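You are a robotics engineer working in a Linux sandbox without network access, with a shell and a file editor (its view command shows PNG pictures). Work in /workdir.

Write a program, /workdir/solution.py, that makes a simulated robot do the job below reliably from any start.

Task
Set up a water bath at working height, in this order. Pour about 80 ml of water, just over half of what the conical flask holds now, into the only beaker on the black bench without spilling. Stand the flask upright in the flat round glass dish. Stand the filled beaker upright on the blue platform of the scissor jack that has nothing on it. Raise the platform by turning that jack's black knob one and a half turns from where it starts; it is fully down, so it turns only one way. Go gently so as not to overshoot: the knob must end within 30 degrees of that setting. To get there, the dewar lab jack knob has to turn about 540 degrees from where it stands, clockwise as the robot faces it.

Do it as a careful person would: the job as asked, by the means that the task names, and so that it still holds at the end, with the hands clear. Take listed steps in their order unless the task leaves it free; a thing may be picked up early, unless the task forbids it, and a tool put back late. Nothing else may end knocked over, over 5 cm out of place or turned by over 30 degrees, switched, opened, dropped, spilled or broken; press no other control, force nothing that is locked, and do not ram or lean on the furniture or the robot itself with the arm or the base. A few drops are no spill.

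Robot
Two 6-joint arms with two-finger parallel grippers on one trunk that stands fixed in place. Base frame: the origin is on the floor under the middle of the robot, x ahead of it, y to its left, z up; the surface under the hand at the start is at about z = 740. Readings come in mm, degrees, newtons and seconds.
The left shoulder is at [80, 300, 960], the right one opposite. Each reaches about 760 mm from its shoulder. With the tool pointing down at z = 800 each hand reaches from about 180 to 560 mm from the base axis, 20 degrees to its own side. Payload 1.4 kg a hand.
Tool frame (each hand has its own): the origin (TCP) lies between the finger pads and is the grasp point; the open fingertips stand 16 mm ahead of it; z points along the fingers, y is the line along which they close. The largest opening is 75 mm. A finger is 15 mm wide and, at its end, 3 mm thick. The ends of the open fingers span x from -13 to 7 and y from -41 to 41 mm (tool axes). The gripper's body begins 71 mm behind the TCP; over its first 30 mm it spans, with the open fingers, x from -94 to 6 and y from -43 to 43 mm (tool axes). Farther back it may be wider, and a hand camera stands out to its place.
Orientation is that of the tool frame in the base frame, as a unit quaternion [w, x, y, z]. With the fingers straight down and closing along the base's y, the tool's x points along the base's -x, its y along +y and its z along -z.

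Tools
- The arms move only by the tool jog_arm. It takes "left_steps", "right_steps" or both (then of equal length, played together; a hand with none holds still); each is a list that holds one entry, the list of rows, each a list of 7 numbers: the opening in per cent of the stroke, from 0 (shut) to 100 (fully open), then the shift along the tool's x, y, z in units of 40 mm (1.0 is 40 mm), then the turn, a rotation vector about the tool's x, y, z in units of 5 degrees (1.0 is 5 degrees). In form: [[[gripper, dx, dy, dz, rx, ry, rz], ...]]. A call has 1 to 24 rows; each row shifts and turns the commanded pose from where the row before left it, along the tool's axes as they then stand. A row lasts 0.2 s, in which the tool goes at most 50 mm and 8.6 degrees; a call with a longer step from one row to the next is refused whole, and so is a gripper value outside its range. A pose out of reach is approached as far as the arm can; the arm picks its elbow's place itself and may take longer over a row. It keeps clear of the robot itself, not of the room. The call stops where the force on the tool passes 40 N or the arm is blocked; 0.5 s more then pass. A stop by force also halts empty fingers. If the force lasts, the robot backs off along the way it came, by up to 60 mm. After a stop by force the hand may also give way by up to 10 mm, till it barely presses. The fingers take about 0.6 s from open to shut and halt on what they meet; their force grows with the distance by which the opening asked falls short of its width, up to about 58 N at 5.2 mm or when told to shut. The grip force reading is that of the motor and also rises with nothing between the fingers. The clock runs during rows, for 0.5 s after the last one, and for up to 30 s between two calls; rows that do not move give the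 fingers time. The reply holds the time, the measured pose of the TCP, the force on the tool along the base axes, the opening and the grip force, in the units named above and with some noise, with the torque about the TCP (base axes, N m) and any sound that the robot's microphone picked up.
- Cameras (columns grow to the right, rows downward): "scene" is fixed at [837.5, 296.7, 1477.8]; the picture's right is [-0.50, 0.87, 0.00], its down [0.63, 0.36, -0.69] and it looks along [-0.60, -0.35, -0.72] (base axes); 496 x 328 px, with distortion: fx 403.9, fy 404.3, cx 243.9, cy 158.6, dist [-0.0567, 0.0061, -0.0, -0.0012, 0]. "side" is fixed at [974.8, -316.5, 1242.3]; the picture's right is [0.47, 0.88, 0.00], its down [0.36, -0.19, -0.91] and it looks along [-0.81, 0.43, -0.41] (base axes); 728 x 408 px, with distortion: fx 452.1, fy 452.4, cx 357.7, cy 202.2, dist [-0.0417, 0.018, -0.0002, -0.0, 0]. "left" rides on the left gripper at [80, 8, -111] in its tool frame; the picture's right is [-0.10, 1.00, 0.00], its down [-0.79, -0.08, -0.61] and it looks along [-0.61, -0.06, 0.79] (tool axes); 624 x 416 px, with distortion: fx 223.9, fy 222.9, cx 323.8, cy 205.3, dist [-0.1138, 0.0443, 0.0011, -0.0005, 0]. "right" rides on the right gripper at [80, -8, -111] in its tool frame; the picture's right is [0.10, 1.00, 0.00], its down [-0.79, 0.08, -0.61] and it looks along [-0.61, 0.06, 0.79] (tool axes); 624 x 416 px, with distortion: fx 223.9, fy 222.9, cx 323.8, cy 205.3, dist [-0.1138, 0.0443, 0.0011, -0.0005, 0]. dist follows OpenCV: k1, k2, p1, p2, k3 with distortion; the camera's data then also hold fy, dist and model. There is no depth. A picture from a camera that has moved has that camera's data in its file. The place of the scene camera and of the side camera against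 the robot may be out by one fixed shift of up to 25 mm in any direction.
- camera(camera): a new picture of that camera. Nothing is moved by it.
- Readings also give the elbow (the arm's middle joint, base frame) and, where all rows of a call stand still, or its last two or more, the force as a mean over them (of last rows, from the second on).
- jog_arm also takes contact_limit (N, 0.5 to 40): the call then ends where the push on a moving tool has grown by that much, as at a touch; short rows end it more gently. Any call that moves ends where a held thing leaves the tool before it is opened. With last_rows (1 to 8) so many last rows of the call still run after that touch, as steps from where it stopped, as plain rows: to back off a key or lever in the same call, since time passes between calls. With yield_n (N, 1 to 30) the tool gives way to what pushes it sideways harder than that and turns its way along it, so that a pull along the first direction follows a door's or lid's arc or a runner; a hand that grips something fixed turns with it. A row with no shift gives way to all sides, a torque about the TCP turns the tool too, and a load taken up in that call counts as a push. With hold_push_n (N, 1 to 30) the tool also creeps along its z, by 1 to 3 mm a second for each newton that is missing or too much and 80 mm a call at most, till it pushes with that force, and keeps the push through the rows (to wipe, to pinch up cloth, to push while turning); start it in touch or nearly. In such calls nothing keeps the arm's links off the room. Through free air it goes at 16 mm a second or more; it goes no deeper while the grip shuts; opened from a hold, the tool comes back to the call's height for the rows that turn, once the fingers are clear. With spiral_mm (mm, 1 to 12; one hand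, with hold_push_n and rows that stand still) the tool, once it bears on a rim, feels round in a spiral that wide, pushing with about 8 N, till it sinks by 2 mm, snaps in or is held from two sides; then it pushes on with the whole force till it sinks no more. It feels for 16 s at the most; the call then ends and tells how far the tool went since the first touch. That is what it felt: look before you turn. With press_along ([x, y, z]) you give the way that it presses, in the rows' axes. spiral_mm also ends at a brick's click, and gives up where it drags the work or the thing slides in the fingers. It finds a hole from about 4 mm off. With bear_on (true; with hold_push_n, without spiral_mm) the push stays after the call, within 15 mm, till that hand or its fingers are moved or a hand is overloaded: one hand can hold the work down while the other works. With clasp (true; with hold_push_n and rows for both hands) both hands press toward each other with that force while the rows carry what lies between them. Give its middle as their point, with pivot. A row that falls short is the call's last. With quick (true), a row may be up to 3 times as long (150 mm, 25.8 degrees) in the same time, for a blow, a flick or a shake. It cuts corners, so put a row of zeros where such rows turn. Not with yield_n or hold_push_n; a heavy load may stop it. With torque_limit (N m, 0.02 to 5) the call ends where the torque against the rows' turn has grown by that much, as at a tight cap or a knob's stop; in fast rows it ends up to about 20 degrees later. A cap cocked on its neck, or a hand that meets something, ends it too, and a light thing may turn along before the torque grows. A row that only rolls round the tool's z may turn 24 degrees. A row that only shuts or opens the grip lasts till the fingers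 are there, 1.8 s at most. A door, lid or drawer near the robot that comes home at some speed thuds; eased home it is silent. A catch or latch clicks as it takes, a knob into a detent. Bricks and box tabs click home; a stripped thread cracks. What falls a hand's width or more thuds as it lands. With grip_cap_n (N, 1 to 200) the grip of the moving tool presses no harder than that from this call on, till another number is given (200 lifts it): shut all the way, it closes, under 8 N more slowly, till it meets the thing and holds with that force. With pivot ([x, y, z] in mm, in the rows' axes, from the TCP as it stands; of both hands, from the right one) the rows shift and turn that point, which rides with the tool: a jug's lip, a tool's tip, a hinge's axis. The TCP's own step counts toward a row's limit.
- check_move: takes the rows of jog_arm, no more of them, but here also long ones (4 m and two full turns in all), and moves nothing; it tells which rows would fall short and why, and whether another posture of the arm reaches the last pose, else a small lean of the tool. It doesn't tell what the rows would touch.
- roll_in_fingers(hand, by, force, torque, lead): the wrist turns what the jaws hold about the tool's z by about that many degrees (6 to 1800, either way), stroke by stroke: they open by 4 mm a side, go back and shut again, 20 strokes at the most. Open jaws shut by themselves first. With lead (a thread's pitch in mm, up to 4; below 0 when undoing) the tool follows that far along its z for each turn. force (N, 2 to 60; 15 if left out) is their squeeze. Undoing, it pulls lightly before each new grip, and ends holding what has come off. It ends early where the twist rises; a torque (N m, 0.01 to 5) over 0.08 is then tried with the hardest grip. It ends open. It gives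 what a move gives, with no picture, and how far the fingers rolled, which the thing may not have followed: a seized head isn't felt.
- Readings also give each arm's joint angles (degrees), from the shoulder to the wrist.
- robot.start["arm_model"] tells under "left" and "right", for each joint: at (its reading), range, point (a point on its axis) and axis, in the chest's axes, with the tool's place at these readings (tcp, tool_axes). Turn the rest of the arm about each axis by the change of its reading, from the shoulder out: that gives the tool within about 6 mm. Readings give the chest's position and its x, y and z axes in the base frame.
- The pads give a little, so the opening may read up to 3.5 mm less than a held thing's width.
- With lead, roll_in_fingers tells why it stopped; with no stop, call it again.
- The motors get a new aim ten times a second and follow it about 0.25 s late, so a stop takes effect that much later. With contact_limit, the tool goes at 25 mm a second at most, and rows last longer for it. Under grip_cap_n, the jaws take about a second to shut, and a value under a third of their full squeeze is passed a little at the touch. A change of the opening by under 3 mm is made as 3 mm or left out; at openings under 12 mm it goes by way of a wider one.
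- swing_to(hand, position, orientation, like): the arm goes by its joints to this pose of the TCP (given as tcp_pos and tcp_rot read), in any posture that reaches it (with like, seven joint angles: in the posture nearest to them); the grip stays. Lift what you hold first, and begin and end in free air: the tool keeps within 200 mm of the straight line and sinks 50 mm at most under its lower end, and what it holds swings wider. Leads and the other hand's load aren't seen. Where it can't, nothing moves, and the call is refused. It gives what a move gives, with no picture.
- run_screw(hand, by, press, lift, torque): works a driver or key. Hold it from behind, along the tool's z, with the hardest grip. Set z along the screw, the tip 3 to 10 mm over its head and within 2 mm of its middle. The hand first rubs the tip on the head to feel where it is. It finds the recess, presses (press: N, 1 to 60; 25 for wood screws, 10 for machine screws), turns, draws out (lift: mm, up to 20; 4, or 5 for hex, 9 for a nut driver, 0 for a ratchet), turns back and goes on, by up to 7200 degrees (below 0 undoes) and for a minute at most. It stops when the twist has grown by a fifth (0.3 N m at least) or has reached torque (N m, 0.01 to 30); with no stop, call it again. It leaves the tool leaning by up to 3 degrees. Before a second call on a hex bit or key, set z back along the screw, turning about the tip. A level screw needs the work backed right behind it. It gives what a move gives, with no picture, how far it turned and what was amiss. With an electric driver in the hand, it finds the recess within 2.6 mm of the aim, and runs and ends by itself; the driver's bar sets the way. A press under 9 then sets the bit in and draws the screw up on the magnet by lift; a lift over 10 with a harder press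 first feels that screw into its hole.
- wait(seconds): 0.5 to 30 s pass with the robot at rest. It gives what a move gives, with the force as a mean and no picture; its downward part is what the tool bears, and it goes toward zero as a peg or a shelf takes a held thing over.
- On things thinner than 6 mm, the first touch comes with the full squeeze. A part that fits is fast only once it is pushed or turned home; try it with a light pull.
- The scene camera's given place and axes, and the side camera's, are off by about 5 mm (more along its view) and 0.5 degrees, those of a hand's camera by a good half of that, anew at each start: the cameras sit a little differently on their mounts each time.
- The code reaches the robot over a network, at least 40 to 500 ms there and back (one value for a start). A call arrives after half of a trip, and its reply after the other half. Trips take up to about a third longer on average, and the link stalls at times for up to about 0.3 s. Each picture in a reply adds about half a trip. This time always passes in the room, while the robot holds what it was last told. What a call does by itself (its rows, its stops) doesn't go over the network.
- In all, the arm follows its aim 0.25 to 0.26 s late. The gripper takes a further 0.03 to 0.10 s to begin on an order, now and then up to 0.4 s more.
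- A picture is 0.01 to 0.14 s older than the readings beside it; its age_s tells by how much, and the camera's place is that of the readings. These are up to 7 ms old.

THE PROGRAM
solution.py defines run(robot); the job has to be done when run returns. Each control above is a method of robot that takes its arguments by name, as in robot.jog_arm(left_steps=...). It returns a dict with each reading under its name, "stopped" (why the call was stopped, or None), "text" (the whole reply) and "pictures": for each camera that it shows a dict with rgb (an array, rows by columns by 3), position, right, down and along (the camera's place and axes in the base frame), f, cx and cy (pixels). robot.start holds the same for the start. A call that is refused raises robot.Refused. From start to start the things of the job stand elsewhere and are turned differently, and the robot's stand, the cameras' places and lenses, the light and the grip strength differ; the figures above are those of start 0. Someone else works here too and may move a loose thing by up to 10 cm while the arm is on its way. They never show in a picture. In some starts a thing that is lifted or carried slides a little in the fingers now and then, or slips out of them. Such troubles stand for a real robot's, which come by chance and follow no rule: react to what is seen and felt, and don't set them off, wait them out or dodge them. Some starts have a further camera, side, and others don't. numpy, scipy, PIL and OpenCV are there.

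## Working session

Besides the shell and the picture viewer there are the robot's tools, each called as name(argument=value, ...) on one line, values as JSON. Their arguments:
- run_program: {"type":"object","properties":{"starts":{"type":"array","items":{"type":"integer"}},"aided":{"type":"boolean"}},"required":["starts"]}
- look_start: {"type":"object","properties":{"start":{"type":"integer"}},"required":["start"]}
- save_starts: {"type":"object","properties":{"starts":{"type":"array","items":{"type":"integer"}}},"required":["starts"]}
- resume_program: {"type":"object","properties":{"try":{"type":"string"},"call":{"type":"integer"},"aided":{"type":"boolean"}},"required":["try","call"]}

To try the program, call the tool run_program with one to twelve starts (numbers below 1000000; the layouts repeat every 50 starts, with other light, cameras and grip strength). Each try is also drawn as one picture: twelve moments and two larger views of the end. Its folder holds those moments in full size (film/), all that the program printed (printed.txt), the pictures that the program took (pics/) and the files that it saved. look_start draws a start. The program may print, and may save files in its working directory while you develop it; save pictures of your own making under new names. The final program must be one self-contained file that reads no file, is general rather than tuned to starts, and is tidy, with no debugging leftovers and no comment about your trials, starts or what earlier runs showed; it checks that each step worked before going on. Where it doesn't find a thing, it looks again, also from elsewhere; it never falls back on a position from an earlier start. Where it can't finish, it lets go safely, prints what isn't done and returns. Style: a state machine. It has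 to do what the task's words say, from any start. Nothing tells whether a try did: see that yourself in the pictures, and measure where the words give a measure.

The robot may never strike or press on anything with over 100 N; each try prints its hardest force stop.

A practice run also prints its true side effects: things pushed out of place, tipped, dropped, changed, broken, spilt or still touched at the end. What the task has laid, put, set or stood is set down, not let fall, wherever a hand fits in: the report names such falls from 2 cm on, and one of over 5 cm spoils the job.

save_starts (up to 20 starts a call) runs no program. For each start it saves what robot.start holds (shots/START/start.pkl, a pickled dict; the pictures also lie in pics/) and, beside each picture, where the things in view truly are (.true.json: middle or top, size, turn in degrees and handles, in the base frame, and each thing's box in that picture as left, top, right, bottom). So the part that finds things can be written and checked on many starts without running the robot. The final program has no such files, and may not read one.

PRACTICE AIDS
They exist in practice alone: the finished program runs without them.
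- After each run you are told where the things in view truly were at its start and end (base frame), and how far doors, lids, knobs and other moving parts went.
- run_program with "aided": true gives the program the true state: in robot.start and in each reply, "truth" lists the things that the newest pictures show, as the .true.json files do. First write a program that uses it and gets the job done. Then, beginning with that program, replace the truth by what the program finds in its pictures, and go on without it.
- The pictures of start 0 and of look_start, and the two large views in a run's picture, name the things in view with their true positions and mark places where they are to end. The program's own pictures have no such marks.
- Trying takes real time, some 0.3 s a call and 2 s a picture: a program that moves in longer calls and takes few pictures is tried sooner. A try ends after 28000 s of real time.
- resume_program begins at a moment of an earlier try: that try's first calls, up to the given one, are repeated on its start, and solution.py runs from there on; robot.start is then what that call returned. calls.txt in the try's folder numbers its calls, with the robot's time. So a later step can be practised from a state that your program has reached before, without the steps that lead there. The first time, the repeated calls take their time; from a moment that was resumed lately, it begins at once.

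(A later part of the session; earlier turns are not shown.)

run_program(starts=[127,115,137,108], aided=true)

```text
start 127: the program ran to its end; ended at 888 s after 557 calls; force stops 0; side effects: none; picture: runs/032_start127/film.png
truly, at the start (base frame, mm): conical flask middle [442.0, -248.0, 812.0], turned -51.0 degrees; lab beaker middle [621.0, 216.0, 787.0], turned -76.0 degrees; petri dish middle [225.0, -190.0, 747.0], turned 148.0 degrees; dewar lab jack top top [587.0, -92.0, 796.0], turned -135.0 degrees; dewar lab jack knob middle [518.0, -23.0, 768.0], turned to -0.0 degrees (shut 0.0, open 5040.0); soapy water tray middle [338.0, -409.0, 761.0], turned -135.0 degrees; ultrasonic cleaner start key middle [538.0, -457.0, 815.0], slid to -0.0 (shut 0.0, open 2.0); foam pad middle [480.0, -528.0, 882.0]; slit foam collar middle [480.0, -532.0, 907.0]; ultrasonic cleaner lid middle [471.0, -536.0, 867.0], turned to -0.0 degrees (shut 0.0, open 100.0); ultrasonic cleaner middle [479.0, -541.0, 802.0], turned -136.0 degrees; spare lead plug middle [584.0, -453.0, 748.0], turned -135.0 degrees; dewar lab jack platform middle [587.0, -92.0, 793.0], slid to -0.0 (shut 0.0, open 126.0); dewar lab jack upper outer arm middle [609.0, -114.0, 779.0], turned to -0.0 degrees (shut -2.0, open 62.0); dewar lab jack upper inner arm middle [565.0, -70.0, 779.0], turned to -0.0 degrees (shut -2.0, open 62.0); dewar lab jack lower outer arm middle [618.0, -123.0, 764.0], turned to -0.0 degrees (shut -2.0, open 62.0)
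truly, at the end (base frame, mm): conical flask middle [220.0, -191.0, 824.0], turned -60.0 degrees; lab beaker middle [588.0, -92.0, 856.0], turned -106.0 degrees; petri dish middle [220.0, -192.0, 747.0], turned 148.0 degrees; dewar lab jack top top [587.0, -91.0, 808.0], turned -135.0 degrees; dewar lab jack knob middle [520.0, -23.0, 774.0], turned to 485.0 degrees (shut 0.0, open 5040.0); slit foam collar middle [480.0, -532.0, 907.0]; foam pad middle [480.0, -528.0, 882.0]; ultrasonic cleaner lid middle [471.0, -536.0, 867.0], turned to -0.0 degrees (shut 0.0, open 100.0); ultrasonic cleaner start key middle [538.0, -457.0, 815.0], slid to -0.0 (shut 0.0, open 2.0); soapy water tray middle [338.0, -409.0, 761.0], turned -135.0 degrees; ultrasonic cleaner middle [479.0, -541.0, 802.0], turned -136.0 degrees; spare lead plug middle [584.0, -453.0, 748.0], turned -135.0 degrees; lower rod holder bolt middle [627.0, -699.0, 1075.0], turned to 0.0 degrees (shut 0.0, open 360.0); dewar lab jack platform middle [587.0, -91.0, 805.0], slid to 12.1 (shut 0.0, open 126.0); lower rod holder middle [601.0, -725.0, 1078.0], slid to 0.0 (shut 0.0, open 170.0); dewar lab jack upper outer arm middle [610.0, -114.0, 789.0], turned to 4.4 degrees (shut -2.0, open 62.0)
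truly, parts that move: dewar lab jack knob turns from 0 (shut) to 5040 (open) degrees: -0 at the start, -0 to 485 on the way, 485 at the end; ultrasonic cleaner start key slides from 0 (shut) to 2 (open) mm: -0 at the start, -0 to -0 on the way, -0 at the end; ultrasonic cleaner lid turns from 0 (shut) to 100 (open) degrees: -0 at the start, -0 to -0 on the way, -0 at the end; dewar lab jack platform slides from 0 (shut) to 126 (open) mm: -0 at the start, -0 to 12.1 on the way, 12.1 at the end; dewar lab jack upper outer arm turns from -2 (shut) to 62 (open) degrees: -0 at the start, -0 to 4.4 on the way, 4.4 at the end; dewar lab jack upper inner arm turns from -2 (shut) to 62 (open) degrees: -0 at the start, -0 to 4.4 on the way, 4.4 at the end; dewar lab jack lower outer arm turns from -2 (shut) to 62 (open) degrees: -0 at the start, -0 to 4.4 on the way, 4.4 at the end; dewar lab jack lower inner arm turns from -2 (shut) to 62 (open) degrees: -0 at the start, -0 to 2.2 on the way, 2.2 at the end
Trouble: the flask has slid in the fingers
Trouble: the fingers missed the knob

start 115: the program ran to its end; ended at 744 s after 389 calls; force stops 0; side effects: none; picture: runs/032_start115/film.png
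truly, at the start (base frame, mm): conical flask middle [408.0, -220.0, 812.0], turned -138.0 degrees; lab beaker middle [610.0, 271.0, 787.0], turned 134.0 degrees; petri dish middle [293.0, -148.0, 747.0], turned -29.0 degrees; dewar lab jack top top [587.0, -21.0, 796.0], turned -135.0 degrees; dewar lab jack knob middle [518.0, 47.0, 768.0], turned to -0.0 degrees (shut 0.0, open 5040.0); soapy water tray middle [338.0, -338.0, 761.0], turned -135.0 degrees; foam pad middle [480.0, -457.0, 882.0]; ultrasonic cleaner start key middle [538.0, -386.0, 815.0], slid to -0.0 (shut 0.0, open 2.0); slit foam collar middle [480.0, -461.0, 907.0]; ultrasonic cleaner lid middle [471.0, -465.0, 867.0], turned to -0.0 degrees (shut 0.0, open 100.0); ultrasonic cleaner middle [479.0, -470.0, 802.0], turned -136.0 degrees; spare lead plug middle [584.0, -383.0, 748.0], turned -135.0 degrees; method sheet middle [664.0, -304.0, 740.0], its own corners [[639.0, -149.0, 740.0], [509.0, -276.0, 740.0], [688.0, -460.0, 740.0], [818.0, -333.0, 740.0]], 100% lying open; dewar lab jack thrust collar middle [524.0, 42.0, 768.0], slid to -0.0 (shut -2.0, open 70.0); measuring jug middle [205.0, -559.0, 812.0], turned -115.0 degrees; steel ferrule middle [709.0, -359.0, 744.0], turned -135.0 degrees
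truly, at the end (base frame, mm): conical flask middle [295.0, -149.0, 824.0], turned -128.0 degrees; lab beaker middle [591.0, -27.0, 857.0], turned 104.0 degrees; petri dish middle [296.0, -149.0, 747.0], turned -31.0 degrees; dewar lab jack top top [587.0, -21.0, 809.0], turned -135.0 degrees; dewar lab jack knob middle [518.0, 47.0, 775.0], turned to 537.7 degrees (shut 0.0, open 5040.0); slit foam collar middle [480.0, -461.0, 907.0]; foam pad middle [480.0, -457.0, 882.0]; ultrasonic cleaner lid middle [471.0, -465.0, 867.0], turned to -0.0 degrees (shut 0.0, open 100.0); ultrasonic cleaner start key middle [538.0, -386.0, 815.0], slid to -0.0 (shut 0.0, open 2.0); ultrasonic cleaner middle [479.0, -470.0, 802.0], turned -136.0 degrees; soapy water tray middle [338.0, -338.0, 761.0], turned -135.0 degrees; lower rod holder bolt middle [627.0, -628.0, 1075.0], turned to 0.0 degrees (shut 0.0, open 360.0); lower rod holder middle [601.0, -654.0, 1078.0], slid to 0.0 (shut 0.0, open 170.0); spare lead plug middle [584.0, -383.0, 748.0], turned -135.0 degrees; measuring jug middle [205.0, -559.0, 812.0], turned -115.0 degrees; method sheet middle [664.0, -304.0, 740.0], its own corners [[639.0, -149.0, 740.0], [509.0, -276.0, 740.0], [688.0, -460.0, 740.0], [818.0, -333.0, 740.0]], 100% lying open
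truly, parts that move: dewar lab jack knob turns from 0 (shut) to 5040 (open) degrees: -0 at the start, -0 to 537.7 on the way, 537.7 at the end; ultrasonic cleaner start key slides from 0 (shut) to 2 (open) mm: -0 at the start, -0 to -0 on the way, -0 at the end; ultrasonic cleaner lid turns from 0 (shut) to 100 (open) degrees: -0 at the start, -0 to -0 on the way, -0 at the end; dewar lab jack thrust collar slides from -2 (shut) to 70 (open) mm: -0 at the start, -0 to 6.8 on the way, 6.8 at the end; dewar lab jack platform slides from 0 (shut) to 126 (open) mm: -0 at the start, -0 to 13.4 on the way, 13.4 at the end; dewar lab jack upper inner arm turns from -2 (shut) to 62 (open) degrees: -0 at the start, -0 to 4.8 on the way, 4.8 at the end; dewar lab jack upper outer arm turns from -2 (shut) to 62 (open) degrees: -0 at the start, -0 to 4.8 on the way, 4.8 at the end; dewar lab jack lower inner arm turns from -2 (shut) to 62 (open) degrees: -0 at the start, -0 to 2.4 on the way, 2.4 at the end

start 137: the program ran to its end; ended at 691 s after 360 calls; force stops 0; side effects: none; picture: runs/032_start137/film.png
truly, at the start (base frame, mm): conical flask middle [502.0, -302.0, 812.0], turned 21.0 degrees; lab beaker middle [385.0, 142.0, 787.0], turned 78.0 degrees; petri dish middle [275.0, -220.0, 747.0], turned -74.0 degrees; dewar lab jack top top [480.0, -50.0, 796.0], turned -90.0 degrees; dewar lab jack knob middle [383.0, -50.0, 768.0], turned to -0.0 degrees (shut 0.0, open 5040.0); lab thermometer middle [260.0, -600.0, 745.0], turned -90.0 degrees; lid middle [540.0, 310.0, 829.0], turned -90.0 degrees; marker pen middle [330.0, -650.0, 749.0], turned -90.0 degrees; silica sand jar middle [540.0, 310.0, 786.0], turned -90.0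 degrees; silica gel jar middle [540.0, 390.0, 786.0], turned -90.0 degrees; wiping cloth middle [357.0, 428.0, 741.0], its own corners [[234.0, 554.0, 741.0], [230.0, 315.0, 741.0], [471.0, 308.0, 741.0], [476.0, 547.0, 741.0]], 100% lying open; front organiser lid middle [647.0, 227.0, 896.0], turned to -0.0 degrees (shut 0.0, open 100.0); soapy water tray middle [528.0, -450.0, 761.0], turned -90.0 degrees; second organiser lid middle [704.0, 227.0, 896.0], turned to -0.0 degrees (shut 0.0, open 100.0); water jug middle [335.0, -895.0, 845.0], turned -140.0 degrees; measuring jug middle [590.0, -700.0, 812.0], turned -70.0 degrees
truly, at the end (base frame, mm): conical flask middle [276.0, -221.0, 824.0], turned 21.0 degrees; lab beaker middle [481.0, -54.0, 857.0], turned 103.0 degrees; petri dish middle [276.0, -221.0, 747.0], turned -73.0 degrees; dewar lab jack top top [479.0, -50.0, 809.0], turned -90.0 degrees; dewar lab jack knob middle [383.0, -50.0, 775.0], turned to 539.4 degrees (shut 0.0, open 5040.0); front organiser lid middle [647.0, 227.0, 896.0], turned to -0.0 degrees (shut 0.0, open 100.0); wiping cloth middle [357.0, 428.0, 741.0], its own corners [[234.0, 554.0, 741.0], [230.0, 315.0, 741.0], [471.0, 308.0, 741.0], [476.0, 547.0, 741.0]], 100% lying open; slit foam collar middle [715.0, -436.0, 907.0]; second organiser lid middle [704.0, 227.0, 896.0], turned to -0.0 degrees (shut 0.0, open 100.0); soapy water tray middle [528.0, -450.0, 761.0], turned -90.0 degrees; foam pad middle [712.0, -434.0, 882.0]; ultrasonic cleaner lid middle [712.0, -446.0, 867.0], turned to -0.0 degrees (shut 0.0, open 100.0); ultrasonic cleaner start key middle [704.0, -343.0, 815.0], slid to -0.0 (shut 0.0, open 2.0); third organiser lid middle [761.0, 227.0, 896.0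], turned to -0.0 degrees (shut 0.0, open 100.0); dewar lab jack platform middle [479.0, -50.0, 807.0], slid to 13.5 (shut 0.0, open 126.0); dewar lab jack upper inner arm middle [448.0, -50.0, 791.0], turned to 4.8 degrees (shut -2.0, open 62.0)
truly, parts that move: dewar lab jack knob turns from 0 (shut) to 5040 (open) degrees: -0 at the start, -0 to 539.4 on the way, 539.4 at the end; front organiser lid turns from 0 (shut) to 100 (open) degrees: -0 at the start, -0 to -0 on the way, -0 at the end; second organiser lid turns from 0 (shut) to 100 (open) degrees: -0 at the start, -0 to -0 on the way, -0 at the end; dewar lab jack platform slides from 0 (shut) to 126 (open) mm: -0 at the start, -0 to 13.5 on the way, 13.5 at the end; dewar lab jack upper inner arm turns from -2 (shut) to 62 (open) degrees: -0 at the start, -0 to 4.8 on the way, 4.8 at the end; dewar lab jack thrust collar slides from -2 (shut) to 70 (open) mm: -0 at the start, -0 to 6.8 on the way, 6.8 at the end; dewar lab jack lower inner arm turns from -2 (shut) to 62 (open) degrees: -0 at the start, -0 to 2.4 on the way, 2.4 at the end; dewar lab jack upper outer arm turns from -2 (shut) to 62 (open) degrees: -0 at the start, -0 to 4.8 on the way, 4.8 at the end

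start 108: the program ran to its end; ended at 598 s after 397 calls; force stops 0; side effects: none; picture: runs/032_start108/film.png
truly, at the start (base frame, mm): conical flask middle [636.0, -239.0, 812.0], turned 84.0 degrees; lab beaker middle [450.0, 273.0, 787.0], turned -84.0 degrees; petri dish middle [382.0, -312.0, 747.0], turned 124.0 degrees; dewar lab jack top top [580.0, 0.0, 796.0], turned -90.0 degrees; dewar lab jack knob middle [483.0, 0.0, 768.0], turned to -0.0 degrees (shut 0.0, open 5040.0); wiping cloth middle [457.0, 478.0, 741.0], its own corners [[334.0, 604.0, 741.0], [330.0, 365.0, 741.0], [571.0, 358.0, 741.0], [576.0, 597.0, 741.0]], 100% lying open; lid middle [640.0, 360.0, 829.0], turned -90.0 degrees; silica sand jar middle [640.0, 360.0, 786.0], turned -90.0 degrees; soapy water tray middle [628.0, -400.0, 761.0], turned -90.0 degrees; lid middle [640.0, 440.0, 829.0], turned -90.0 degrees; lab thermometer middle [360.0, -550.0, 745.0], turned -90.0 degrees; silica gel jar middle [640.0, 440.0, 786.0], turned -90.0 degrees; marker pen middle [430.0, -600.0, 749.0], turned -90.0 degrees; dewar lab jack thrust collar middle [490.0, 0.0, 768.0], slid to -0.0 (shut -2.0, open 70.0); front organiser lid middle [747.0, 277.0, 896.0], turned to -0.0 degrees (shut 0.0, open 100.0); dewar lab jack lower inner arm middle [536.0, 0.0, 764.0], turned to -0.0 degrees (shut -2.0, open 62.0)
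truly, at the end (base frame, mm): conical flask middle [384.0, -312.0, 824.0], turned 86.0 degrees; lab beaker middle [580.0, 2.0, 857.0], turned -79.0 degrees; petri dish middle [384.0, -311.0, 747.0], turned 123.0 degrees; dewar lab jack top top [580.0, 0.0, 809.0], turned -90.0 degrees; dewar lab jack knob middle [484.0, 0.0, 775.0], turned to 536.9 degrees (shut 0.0, open 5040.0); lid middle [640.0, 360.0, 829.0], turned -90.0 degrees; lid middle [640.0, 440.0, 829.0], turned -90.0 degrees; wiping cloth middle [457.0, 478.0, 741.0], its own corners [[334.0, 604.0, 741.0], [330.0, 365.0, 741.0], [571.0, 358.0, 741.0], [576.0, 597.0, 741.0]], 100% lying open; silica sand jar middle [640.0, 360.0, 786.0], turned -90.0 degrees; soapy water tray middle [628.0, -400.0, 761.0], turned -90.0 degrees; silica gel jar middle [640.0, 440.0, 786.0], turned -90.0 degrees; front organiser lid middle [747.0, 277.0, 896.0], turned to -0.0 degrees (shut 0.0, open 100.0); lab thermometer middle [360.0, -550.0, 745.0], turned -90.0 degrees; marker pen middle [430.0, -600.0, 749.0], turned -90.0 degrees; slit foam collar middle [815.0, -386.0, 907.0]; second organiser lid middle [804.0, 277.0, 896.0], turned to -0.0 degrees (shut 0.0, open 100.0)
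truly, parts that move: dewar lab jack knob turns from 0 (shut) to 5040 (open) degrees: -0 at the start, -0 to 536.9 on the way, 536.9 at the end; dewar lab jack thrust collar slides from -2 (shut) to 70 (open) mm: -0 at the start, -0 to 6.8 on the way, 6.8 at the end; front organiser lid turns from 0 (shut) to 100 (open) degrees: -0 at the start, -0 to -0 on the way, -0 at the end; dewar lab jack lower inner arm turns from -2 (shut) to 62 (open) degrees: -0 at the start, -0 to 2.4 on the way, 2.4 at the end; dewar lab jack upper inner arm turns from -2 (shut) to 62 (open) degrees: -0 at the start, -0 to 4.8 on the way, 4.8 at the end; dewar lab jack platform slides from 0 (shut) to 126 (open) mm: -0 at the start, -0 to 13.4 on the way, 13.4 at the end; dewar lab jack upper outer arm turns from -2 (shut) to 62 (open) degrees: -0 at the start, -0 to 4.8 on the way, 4.8 at the end; dewar lab jack lower outer arm turns from -2 (shut) to 62 (open) degrees: -0 at the start, -0 to 4.8 on the way, 4.8 at the end
```

```bash
cd /workdir; ls; wc -l src/*.py; grep -i "knob\|lobes\|stroke" runs/032_start127/trace.txt | cut -c1-220 | head -80
```

```text
__pycache__
build.sh
dev
mont.py
pics
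runs
shots
solution.py
src
start0
summ.py
v
  170 src/p1_geom.py
  296 src/p2_cal.py
  141 src/p3_glass.py
   26 src/p4_knob.py
  170 src/p5_arm.py
  126 src/p6_plan.py
  259 src/p7_rig.py
  231 src/p8_hands.py
  455 src/p9_job.py
 1874 total
  565 plan_strokes [] -> ('right', -1, np.float64(-12.5), np.float64(-50.0)) 
  570 lobes 13 m 0.70
  570 read_knob [] -> None KNOB sum 0.0 truth -0.0
  595 lobes 48 m 0.71
  595 read_knob [] -> None KNOB sum 35.0 truth 34.6
  612 lobes 32 m 0.70
  612 read_knob [] -> None KNOB sum 70.4 truth 70.3
  630 lobes 15 m 0.65
  630 read_knob [] -> None KNOB sum 104.9 truth 106.1
  645 lobes 51 m 0.63
  645 read_knob [] -> None KNOB sum 140.9 truth 141.1
  662 lobes 32 m 0.66
  662 read_knob [] -> None KNOB sum 173.3 truth 175.1
  679 lobes 16 m 0.62
  679 read_knob [] -> None KNOB sum 208.7 truth 209.4
  696 lobes 51 m 0.63
  696 read_knob [] -> None KNOB sum 243.7 truth 243.9
  705 stroke !! Trouble('the fingers missed the knob')
705 turn_knob !! Trouble('the fingers missed the knob')
  720 plan_strokes [] -> ('right', -1, np.float64(-12.5), np.float64(-50.0)) 
  725 lobes 0 m 0.65
  725 read_knob [] -> None KNOB sum 244.1 truth 243.9
  751 lobes 35 m 0.67
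  751 read_knob [] -> None KNOB sum 279.1 truth 278.8
  768 lobes 18 m 0.66
  768 read_knob [] -> None KNOB sum 313.6 truth 313.5
  785 lobes 19 m 0.70
  785 read_knob [] -> None KNOB sum 366.0 truth 313.5
  802 lobes 48 m 0.66
  802 read_knob [] -> None KNOB sum 395.0 truth 344.8
  819 lobes 29 m 0.73
  819 read_knob [] -> None KNOB sum 427.4 truth 376.4
  834 lobes 5 m 0.71
  834 read_knob [] -> None KNOB sum 454.9 truth 403.0
  850 lobes 32 m 0.72
  850 read_knob [] -> None KNOB sum 481.9 truth 429.4
  866 lobes 7 m 0.68
  866 read_knob [] -> None KNOB sum 508.3 truth 456.2
  880 lobes 34 m 0.72
  880 read_knob [] -> None KNOB sum 535.3 truth 485.0
880 turn_knob [] -> step_done 
```

```bash
cd /workdir; cat src/p9_job.py
```

```text
# ---------------------------------------------------------------- the job

WANTED_ML, WANTED_TURN = 80.0, 540.0
FLASK_KG, BEAKER_KG = 0.26, 0.09  # as they stand at the start
POURING_DIPS, FLASK_DIPS, BEAKER_DIPS = (15, 25, 40), (55, 40, 70), (35, 45)
POISED = (55.0, 62.0)  # tilt and extra height at which the flask arrives over the beaker
BRIMMING, STEEPEST = 70.0, 104.0  # tilts between which the water runs
FIRST_DROP, ML_PER_DEGREE = 81.5, 10.0  # the tilt at which it starts, and how it goes on
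POUR_SWEEP = ((96.0, 0.0), POISED, (80.0, 0.0), (55.0, 0.0), (68.0, 0.0))
SEEKING = np.array([(-4.5, 0, 0), (0, 4, 0), (4, 0, 0), (0, -4, 0), (-3, -1, 0), (2.5, 0, 0)])  # mm from the dish's middle


def pouring(beaker, way, grasp, tilt, higher=0.0):
    """The tool's pose with the flask's lip over the beaker, tipped toward the azimuth way[0] and spun by way[1]."""
    az, spin = way
    tip = turn(tilt * heading(az + 90))
    above_rim = np.interp(tilt, (50, 60, 70, 80, 90), (64, 49, 38, 30, 26)) + higher
    lip = beaker + (BEAKER.height + above_rim) * UP + 2 * heading(az)
    return compose((lip - tip @ (145 * UP + 16 * heading(az)), tip @ rot_z(az + spin)), invert(grasp))


def at_knob(jack, angle, side, turned=0.0, radius=28.0):
    """Tool pose with the fingers on the knob's two faces, `angle` degrees from straight above toward the jack's left."""
    outward = jack.R @ rot_x(-angle)[:, 2]
    closing = side * jack.R[:, 0]
    centre = jack.to_base([KNOB_X, 0, KNOB_Z + KNOB_RISE * turned])
    return centre + radius * outward, np.c_[np.cross(outward, closing), closing, -outward]


class Job(Hands):
    """A state machine: each state does one step, checks it, and returns the state that follows."""

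    ATTEMPTS = 10

    def __init__(self, robot):
        super().__init__(robot)
        self.pourer, self.pouring_dip = "right", POURING_DIPS[0]
        self.poured, self.steepest, self.turned, self.first_phase = 0.0, 0.0, 0.0, None
        self.dish_offset = np.zeros(3)
        self.open_steps = [("pouring 80 ml into the beaker", self.arrange, [FLASK, BEAKER, DISH]),
                           ("standing the flask in the dish", self.stand_flask, [FLASK, BEAKER, DISH]),
                           ("standing the beaker on the jack", self.stand_beaker, [BEAKER]),
                           ("turning the knob", self.turn_knob, [])]

    @property
    def helper(self):
        return OTHER[self.pourer]

    def run(self):
        state, troubles = self.prepare, 0
        while state is not None:
            try:
                state = state()
            except (Trouble, self.robot.Refused) as trouble:
                print("Trouble:", trouble)
                troubles += 1
                state = self.recover if troubles < self.ATTEMPTS else None
        self.withdraw()
        for name, *_ in self.open_steps:
            print("Not done:", name)

    # ---- states

    def prepare(self):
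        self.find_jack()
        self.survey([FLASK, BEAKER, DISH])
        self.pourer = "left" if self.jack.to_own(self.places[FLASK])[1] > 0 else "right"
        return self.next_step

    def next_step(self):
        return self.open_steps[0][1] if self.open_steps else None

    def step_done(self):
        del self.open_steps[0]
        return self.next_step

    def recover(self):
        """Frees the hands and takes stock of the bench again."""
        if self.calibration.jack is None:
            return self.prepare
        for hand in SIDE:
            self.free_hand(hand)
        for hand in SIDE:
            self.park(hand)
        loose = self.open_steps[0][2]
        if loose and all(self.places.get(thing, BENCH * UP)[2] == BENCH for thing in loose):
            self.survey(loose)
        return self.next_step

    def arrange(self):
        """Sees that the beaker stands where the flask can be tipped over it."""
        self.pourer, self.pouring_dip, _ = self.plan_transfer(FLASK, [self.places[FLASK]], [self.pourer, self.helper], POURING_DIPS)
        grasp, place = nominal_grasp(FLASK, self.pouring_dip), self.locate(BEAKER, self.helper)
        if place[2] == BENCH and self.plan_pour(place, grasp, 9):
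            return self.pour
        hand, dip, _ = self.plan_transfer(BEAKER, [place], [self.helper], BEAKER_DIPS)
        for needed in (14, 9):
            for spot in self.spare_places(hand, BEAKER, nominal_grasp(BEAKER, dip), place, needed):
                if self.plan_pour(spot, grasp, needed):
                    self.take(hand, BEAKER, dip, BEAKER_KG + self.poured / 1000)
                    self.stand(hand, spot)
                    self.locate(BEAKER, hand)
                    return self.pour
        raise Trouble("there is no place to pour")

    def pour(self):
        arm, watcher = self.arms[self.pourer], self.arms[self.helper]
        if arm.thing is None:
            self.take(self.pourer, FLASK, self.pouring_dip, FLASK_KG - self.poured / 1000)
        known = self.places[BEAKER]
        plan = self.plan_pour(known, arm.grasp, 9) or self.plan_pour(known, arm.grasp, 3)
        if not plan:
            return self.put_flask_back
        way, watch = plan
        self.go(self.helper, watch)
        self.carry(self.pourer, pouring(known, way, arm.grasp, *POISED))
        self.check_grip(self.pourer)
        beaker = self.spot(BEAKER, watcher.look())
        if beaker is None or apart(beaker, known) > 8:
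            self.locate(BEAKER, self.helper)
            return self.pour
        self.places[BEAKER] = beaker
        try:
            filled = self.fill(beaker, way)
        finally:
            self.tip_to(beaker, way, POISED[0], 2.5)
            arm.move(pouring(beaker, way, arm.grasp, *POISED), 12)
            self.allow_for_sinking(way)
        if not filled:
            return self.pour
        self.step_done()
        return self.put_flask_back

    def put_flask_back(self):
        """Stands the flask where it can be taken again with steep fingers."""
        steep = nominal_grasp(FLASK, FLASK_DIPS[0])
        self.put_back(self.pourer, lambda place: self.plan_grip(self.pourer, FLASK, place, steep)[1] > 6)
        return self.next_step

    def stand_flask(self):
        """Takes the flask anew with steep fingers, so that the camera shows its foot, and feels it into the dish."""
        self.park(self.helper)
        if FLASK in self.leans:
            return self.lift_flask_off
        if self.places[FLASK][2] == BENCH + IN_DISH:
            return self.check_flask
        dish = self.locate(DISH, self.pourer)
        hand, dip, _ = self.plan_transfer(FLASK, [dish + IN_DISH * UP], [self.pourer, self.helper], FLASK_DIPS)
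        self.take(hand, FLASK, dip, FLASK_KG - self.poured / 1000)
        self.seat_flask(hand, self.aim_at_dish(hand))
        return self.check_flask

    def lift_flask_off(self):
        """Moves a flask that sits badly from the dish to the bench, where it can be taken straight again."""
        hand, dip, _ = self.plan_transfer(FLASK, [self.places[FLASK]], [self.pourer], FLASK_DIPS)
        self.take(hand, FLASK, dip, FLASK_KG - self.poured / 1000)
        return self.put_flask_back

    def check_flask(self):
        foot = self.places[FLASK]
        views = list(filter(None, [self.look_at(self.pourer, foot + 40 * UP, swing, 45, 260) for swing in (-25, 30)]))
        match, place, lean = FLASK.fit_lean(views, foot)
        if match < FLASK.threshold:
            self.places[FLASK] = at_height(foot, BENCH)
            raise Trouble("the flask is not seen in the dish")
        dish, match = DISH.search(views, plan_grid(place, 60, 3.0, BENCH).reshape(-1, 3))
        beside = match > DISH.threshold and apart(dish, place) > 14
        if beside or np.linalg.norm(lean) > 5:
            self.places[FLASK], self.leans[FLASK] = place, lean
            self.places[DISH] = dish if beside else self.places[DISH]
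            self.dish_offset += 0 if beside else 4 * unit(np.cross(lean, UP))
            raise Trouble("the flask does not sit in the dish")
        self.park(self.pourer)
        return self.step_done

    def stand_beaker(self):
        if self.well_on_platform(self.locate(BEAKER, self.helper)):
            return self.check_beaker
        toward = unit(at_height(arm_root(self.helper) - self.jack.origin, 0))
        goals = [at_height(self.jack.origin + offset * toward, PLATE_TOP) for offset in (0, 15, 30)]
        hand, dip, goal = self.plan_transfer(BEAKER, goals, [self.helper, self.pourer], BEAKER_DIPS)
        self.take(hand, BEAKER, dip, BEAKER_KG + self.poured / 1000)
        self.stand(hand, goal)
        return self.check_beaker

    def check_beaker(self):
        for hand, swing in itertools.product((self.helper, self.pourer), (0, 30)):
            view = self.look_at(hand, self.places[BEAKER] + 30 * UP, swing, 45, 260)
            place = view and self.spot(BEAKER, view)
            if place is not None and self.well_on_platform(place):
                return self.step_done
        raise Trouble("the beaker is not seen on the platform")

    def well_on_platform(self, place):
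        return place[2] == PLATE_TOP and (abs(self.jack.to_own(place)[:2]) < PLATE_HALF - BEAKER.radius - 10).all()

    def turn_knob(self):
        for hand in SIDE:
            self.park(hand)
        hand, side, first, last = self.plan_strokes()
        watcher, watch = self.plan_knob_view(hand, side, first, last)
        self.arms[hand].grip(34)
        for _ in range(int(1.3 * WANTED_TURN / (first - last)) + 6):
            self.go(watcher, watch)
            self.read_knob(self.arms[watcher])
            left = WANTED_TURN - self.turned
            if abs(left) < 8:
                return self.step_done
            stroke, middle = left / np.ceil(abs(left) / (first - last)), (first + last) / 2
            self.stroke(hand, side, middle + stroke / 2, middle - stroke / 2)
        raise Trouble("the knob does not follow the hand")

    def withdraw(self):
        """Leaves both hands empty and clear, as far as that can be done safely."""
        for action, hand in itertools.product((self.free_hand, self.park) if self.open_steps else (self.park,), SIDE):
            try:
                action(hand)
            except (Trouble, self.robot.Refused) as trouble:
                print("Trouble:", trouble)

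    # ---- pouring

    def plan_pour(self, beaker, grasp, needed):
        """A way of tipping the flask over a beaker, and a pose to watch it from, with this margin; or None.

        The stream runs more forward than sideways of the hand, so that it misses the lower finger.
        """
        hand, arm = self.pourer, self.arms[self.pourer]
        room = self.room(hand, [FLASK, BEAKER], PARKED)
        room.posts.append((beaker, 27, BENCH + 80))
        bearing, load = azimuth(beaker - arm_root(hand)), balls_at(FLASK.balls(), grasp)
        ways = [(bearing + side * a, -side * spin) for spin in (30, 40) for a in range(50, 141, 10) for side in (1, -1)]
        sweeps = [[pouring(beaker, way, grasp, *stage) for stage in POUR_SWEEP] for way in ways]
        margins = np.array([self.margin(hand, sweep, room, 35, load, needed) for sweep in sweeps])
        for i in np.argsort(-np.minimum(margins, 15), kind="stable")[:8]:
            if margins[i] > needed:
                watch = self.plan_watch(beaker, np.array([np.vstack([
                    arm_balls(arm, arm.joints(pose), 35), balls_at(load, pose)]) for pose in sweeps[i]]))
                if watch is not None:
                    return ways[i], watch
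        return None

    def plan_watch(self, beaker, swept):
        """A pose from which the helper's camera sees the water rise, clear of the pouring arm's sweep; or None."""
        hand, point = self.helper, beaker + 25 * UP
        room = self.room(hand, [BEAKER])
        room.posts.append((beaker, BEAKER.radius, BENCH + BEAKER.height))
        room.other_arm = np.vstack([room.other_arm, *swept])
        sight = Room(self.jack, other_arm=np.vstack(swept[[0, 2]]))
        options = []
        for az in azimuth(beaker - arm_root(hand)) + np.arange(-90, 91, 15):
            behind = np.array([[*(beaker + d * heading(az + a) + 2 * UP), 0] for d in (60, 105) for a in (-15, 15)])
            backdrop = min(sight.gaps(behind, False).min(), 0) / 2
            options += [(distance / 20 + abs(roll) / 20 + elevation / 4 - backdrop, az, elevation, distance, 25, roll)
                        for elevation in (28, 36) for distance in (240, 280, 320) for roll in (0, -40, 40)]
        for _, *option in sorted(options):
            pose = look_pose(hand, point, *option)
            if self.margin(hand, [pose], room, enough=8) > 8:
                eye = pose[0] + pose[1] @ CAMERA_PLACE[hand]
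                line = np.array([[*(point + (eye - point) * t), 15] for t in np.linspace(0.2, 0.9, 8)])
                if sight.gaps(line, False).min() > 0:
                    return pose
        return None

    def tip_to(self, beaker, way, tilt, pace):
        """Tips the flask about its lip, by `pace` degrees a row."""
        arm = self.arms[self.pourer]
        now = np.arccos(compose(arm.aim, arm.grasp)[1][2, 2]) / DEG
        stations = [pouring(beaker, way, arm.grasp, t) for t in np.linspace(now, tilt, int(abs(tilt - now) / 5) + 2)]
        self.steepest = max(self.steepest, tilt)
        arm.lead(smooth([arm.aim] + stations, 4 * pace, pace))

    def allow_for_sinking(self, way):
        """If the flask had to be tipped farther than its shape calls for, it has sunk about the pads by the difference."""
        arm = self.arms[self.pourer]
        sunk = (self.steepest - FIRST_DROP - self.poured / ML_PER_DEGREE) / np.cos(way[1] * DEG)
        if sunk > 3:
            arm.grasp = compose((np.zeros(3), rot_y(-sunk)), arm.grasp)
        self.steepest = 0.0

    def fill(self, beaker, way):
        """Tips the flask little by little until the beaker holds enough. Returns False if the beaker is moved."""
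        arm, watcher = self.arms[self.pourer], self.arms[self.helper]
        tilt = BRIMMING
        self.tip_to(beaker, way, tilt, 2.5)
        arm.settle(tolerance=3, tries=2)
        views = [watcher.glance() for _ in range(2)]
        place, match = BEAKER.refine(views, beaker)
        gauge = LevelGauge(views, place, self.poured == 0)

        def read(pause, count):
            self.robot.wait(seconds=pause)
            views = [watcher.glance() for _ in range(count)]
            if BEAKER.refine(views[-1:], place)[1] < 0.55 * BEAKER.threshold:
                return False
            self.poured = float(np.median([gauge.millilitres(view) for view in views]))
            arm.mass = FLASK_KG - self.poured / 1000
            return True

        while match > 0.7 * BEAKER.threshold and tilt < STEEPEST:
            tilt += 1.8 if self.poured == 0 else np.clip((WANTED_ML - self.poured) / 25, 0.4, 1.3)
            self.tip_to(beaker, way, tilt, 0.5)
            if not read(*((1.0, 1) if self.poured < 45 else (2.5, 2))):
                return False
            if self.poured > WANTED_ML - 3:
                self.tip_to(beaker, way, tilt - 7, 1.5)
                if not read(5.0, 3):
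                    return False
                if self.poured > WANTED_ML - 5:
                    return True
        if tilt < STEEPEST:
            return False
        raise Trouble("the water does not run")

    # ---- the dish

    def plan_dish_view(self, hand):
        """A tool pose near the dish from which the camera sees it past the held flask, or None."""
        arm, dish, room = self.arms[hand], self.places[DISH], self.room(hand, other=PARKED)
        az = self.plan_grip(hand, FLASK, dish + IN_DISH * UP, arm.grasp)[0]
        if az is None:
            raise Trouble("the dish is out of reach")
        rim = dish + np.array([50 * heading(a) for a in range(0, 360, 30)])

        def poses_of(option):
            swing, ahead, aside, height = option
            pose = holding(dish + rot_z(az + swing) @ [ahead, aside, height], az + swing, arm.grasp)
            eye = pose[0] + pose[1] @ CAMERA_PLACE[hand]
            seen = (rim - eye) @ pose[1] @ CAMERA_AXES[hand]
            seen = seen[:, :2] / seen[:, 2:]
            clear = (seen[:, 1] > -0.95).all() and (seen[:, 1] < -0.1).all() and (abs(seen[:, 0]) < 1.2).all()
            return [pose] if clear and not room.hides(eye, dish) else [moved(pose, 1e4 * UP)]

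        options = [(swing, ahead, aside, height) for height in (30, 65, 100) for swing in (0, -20, 20, -45, 45)
                   for ahead in (0, -30, -60, -90, -130) for aside in (-110, 110)]
        option, margin = self.best(hand, options, poses_of, room, arm.width, arm.load_balls, 15)
        return poses_of(option)[0] if margin >= 3 else None

    def aim_at_dish(self, hand):
        """Looks at the dish and the held flask in one picture. Returns the place to aim the flask's foot at."""
        for _ in range(3):
            known, pose = self.places[DISH], self.plan_dish_view(hand)
            if pose is None:
                return known
            self.carry(hand, pose)
            dish = self.spot(DISH, self.check_grip(hand))
            if dish is None:
                break
            self.places[DISH] = dish
            if apart(dish, known) < 7:
                return dish
        raise Trouble("the dish is not where it was")

    def seat_flask(self, hand, dish):
        """Sets the foot lightly on the rim and slides it once round the middle; once it has dropped in, the dish goes along."""
        arm = self.arms[hand]
        az = self.bring(hand, dish, 32)
        seen = self.spot(DISH, self.check_grip(hand))
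        if seen is not None and apart(seen, dish) > 20:
            self.places[DISH] = seen
            raise Trouble("the dish has been moved")
        path = dish + self.dish_offset + SEEKING @ rot_z(az).T
        arm.move(holding(path[0] + (ON_RIM + 9) * UP, az, arm.grasp), 4)
        arm.settle(tolerance=2, tries=2)
        if self.touch_down(hand, path[0] + ON_RIM * UP, az) is None:
            raise Trouble("the flask finds no rim")
        for goal in path[1:]:
            for _ in range(7):
                way, press = at_height(goal - arm.load_pose[0], 0), arm.pose[0][2] - arm.aim[0][2]
                if np.linalg.norm(way) < 1.6:
                    break
                arm.lead([moved(arm.aim, 2 * unit(way) + np.clip(press - 3.5, -1, 1) * UP)])
        self.places[DISH] = at_height(arm.load_pose[0], BENCH)
        self.let_go(hand, self.places[DISH] + IN_DISH * UP)

    # ---- the knob

    def plan_strokes(self):
        """The hand, the way round it is held, and the first and last angle of its longest free stroke."""
        def margin(hand, side, angle):
            room, least = self.room(hand, other=PARKED), np.inf
            for radius in (28, 55, 73):
                q = self.calibration.joints_for(hand, at_knob(self.jack, angle, side, 0, radius))
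                if joint_margin(q) < 0:
                    return -1.0
                least = min(least, joint_margin(q) + 3, room.gaps(arm_balls(self.arms[hand], q, 34)[FAR_FROM_TIPS]).min())
            return least

        angles = np.arange(-50, 56, 2.5)
        margins = {way: np.array([margin(*way, angle) for angle in angles]) for way in itertools.product(SIDE, (1, -1))}
        for needed, shortest in ((8, 25), (5, 15), (2, 10)):
            runs = [(*way, angles[run.stop - 1], angles[run.start]) for way, row in margins.items()
                    for run, in ndimage.find_objects(ndimage.label(row > needed)[0])]
            runs = [run for run in runs if run[2] - run[3] >= shortest]
            if runs:
                return max(runs, key=lambda run: run[2] - run[3])
        raise Trouble("the knob is out of reach")

    def plan_knob_view(self, hand, side, first, last):
        """The hand and pose that see the knob's face best; the idle hand has to keep clear of the strokes."""
        arm, centre, idle_room = self.arms[hand], self.jack.to_base([KNOB_FACE, 0, KNOB_Z]), self.room(OTHER[hand])
        idle_room.other_arm = np.vstack([arm_balls(arm, arm.joints(at_knob(self.jack, a, side, 0, r)), 34)
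                                         for a in np.linspace(first, last, 6) for r in (28, 73)])
        options = []
        for watcher, room, bonus in ((OTHER[hand], idle_room, 0.1), (hand, None, 0.0)):
            pose = self.viewpoint(watcher, centre, self.jack.yaw, 30, 230, 30, room)
            if pose is not None:
                facing = unit(centre - pose[0] - pose[1] @ CAMERA_PLACE[watcher]) @ self.jack.R[:, 0]
                options.append((facing + bonus, watcher, pose))
        if not options:
            raise Trouble("the knob cannot be seen")
        return max(options, key=lambda option: option[0])[1:]

    def read_knob(self, arm):
        """Corrects the count of degrees turned by where the knob's lobes are seen."""
        arm.rest(2)
        phase, match = lobe_phase(arm.glance(), self.jack, KNOB_Z + KNOB_RISE * self.turned)
        if match > 0.4:
            if self.first_phase is None:
                self.first_phase = phase - self.turned
            self.turned += wrap(phase - self.first_phase - self.turned, 360 / LOBES)

    def stroke(self, hand, side, first, last):
        """Pinches the knob's faces, swings the hand round its axis, and lets go."""
        arm = self.arms[hand]

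        def pose(angle, radius=28.0, more=0.0):
            return at_knob(self.jack, angle, side, self.turned + more, radius)

        def angle_now():
            outward = -arm.pose[1][:, 2] @ self.jack.R
            return np.arctan2(outward[1], outward[2]) / DEG

        if self.at_the_knob(hand):
            arm.lead(smooth([arm.aim] + [pose(a, 55) for a in np.linspace(angle_now(), first, 6)], 15, 6))
        else:
            self.go(hand, pose(first, 73))
        arm.move(pose(first), 7)
        arm.settle(tolerance=2.5, tries=2)
        arm.grip(0, rows=2)
        if not 10 < arm.width < 24:
            raise Trouble("the fingers missed the knob")
        before = angle_now()
        try:
            arm.lead(smooth([pose(a, more=first - a) for a in np.linspace(first, last, 13)], 10, 4))
        finally:
            self.turned += 0.97 * (before - angle_now())
        arm.grip(34, rows=2)
        arm.move(pose(last, 55), 9)


def run(robot):
    Job(robot).run()
```

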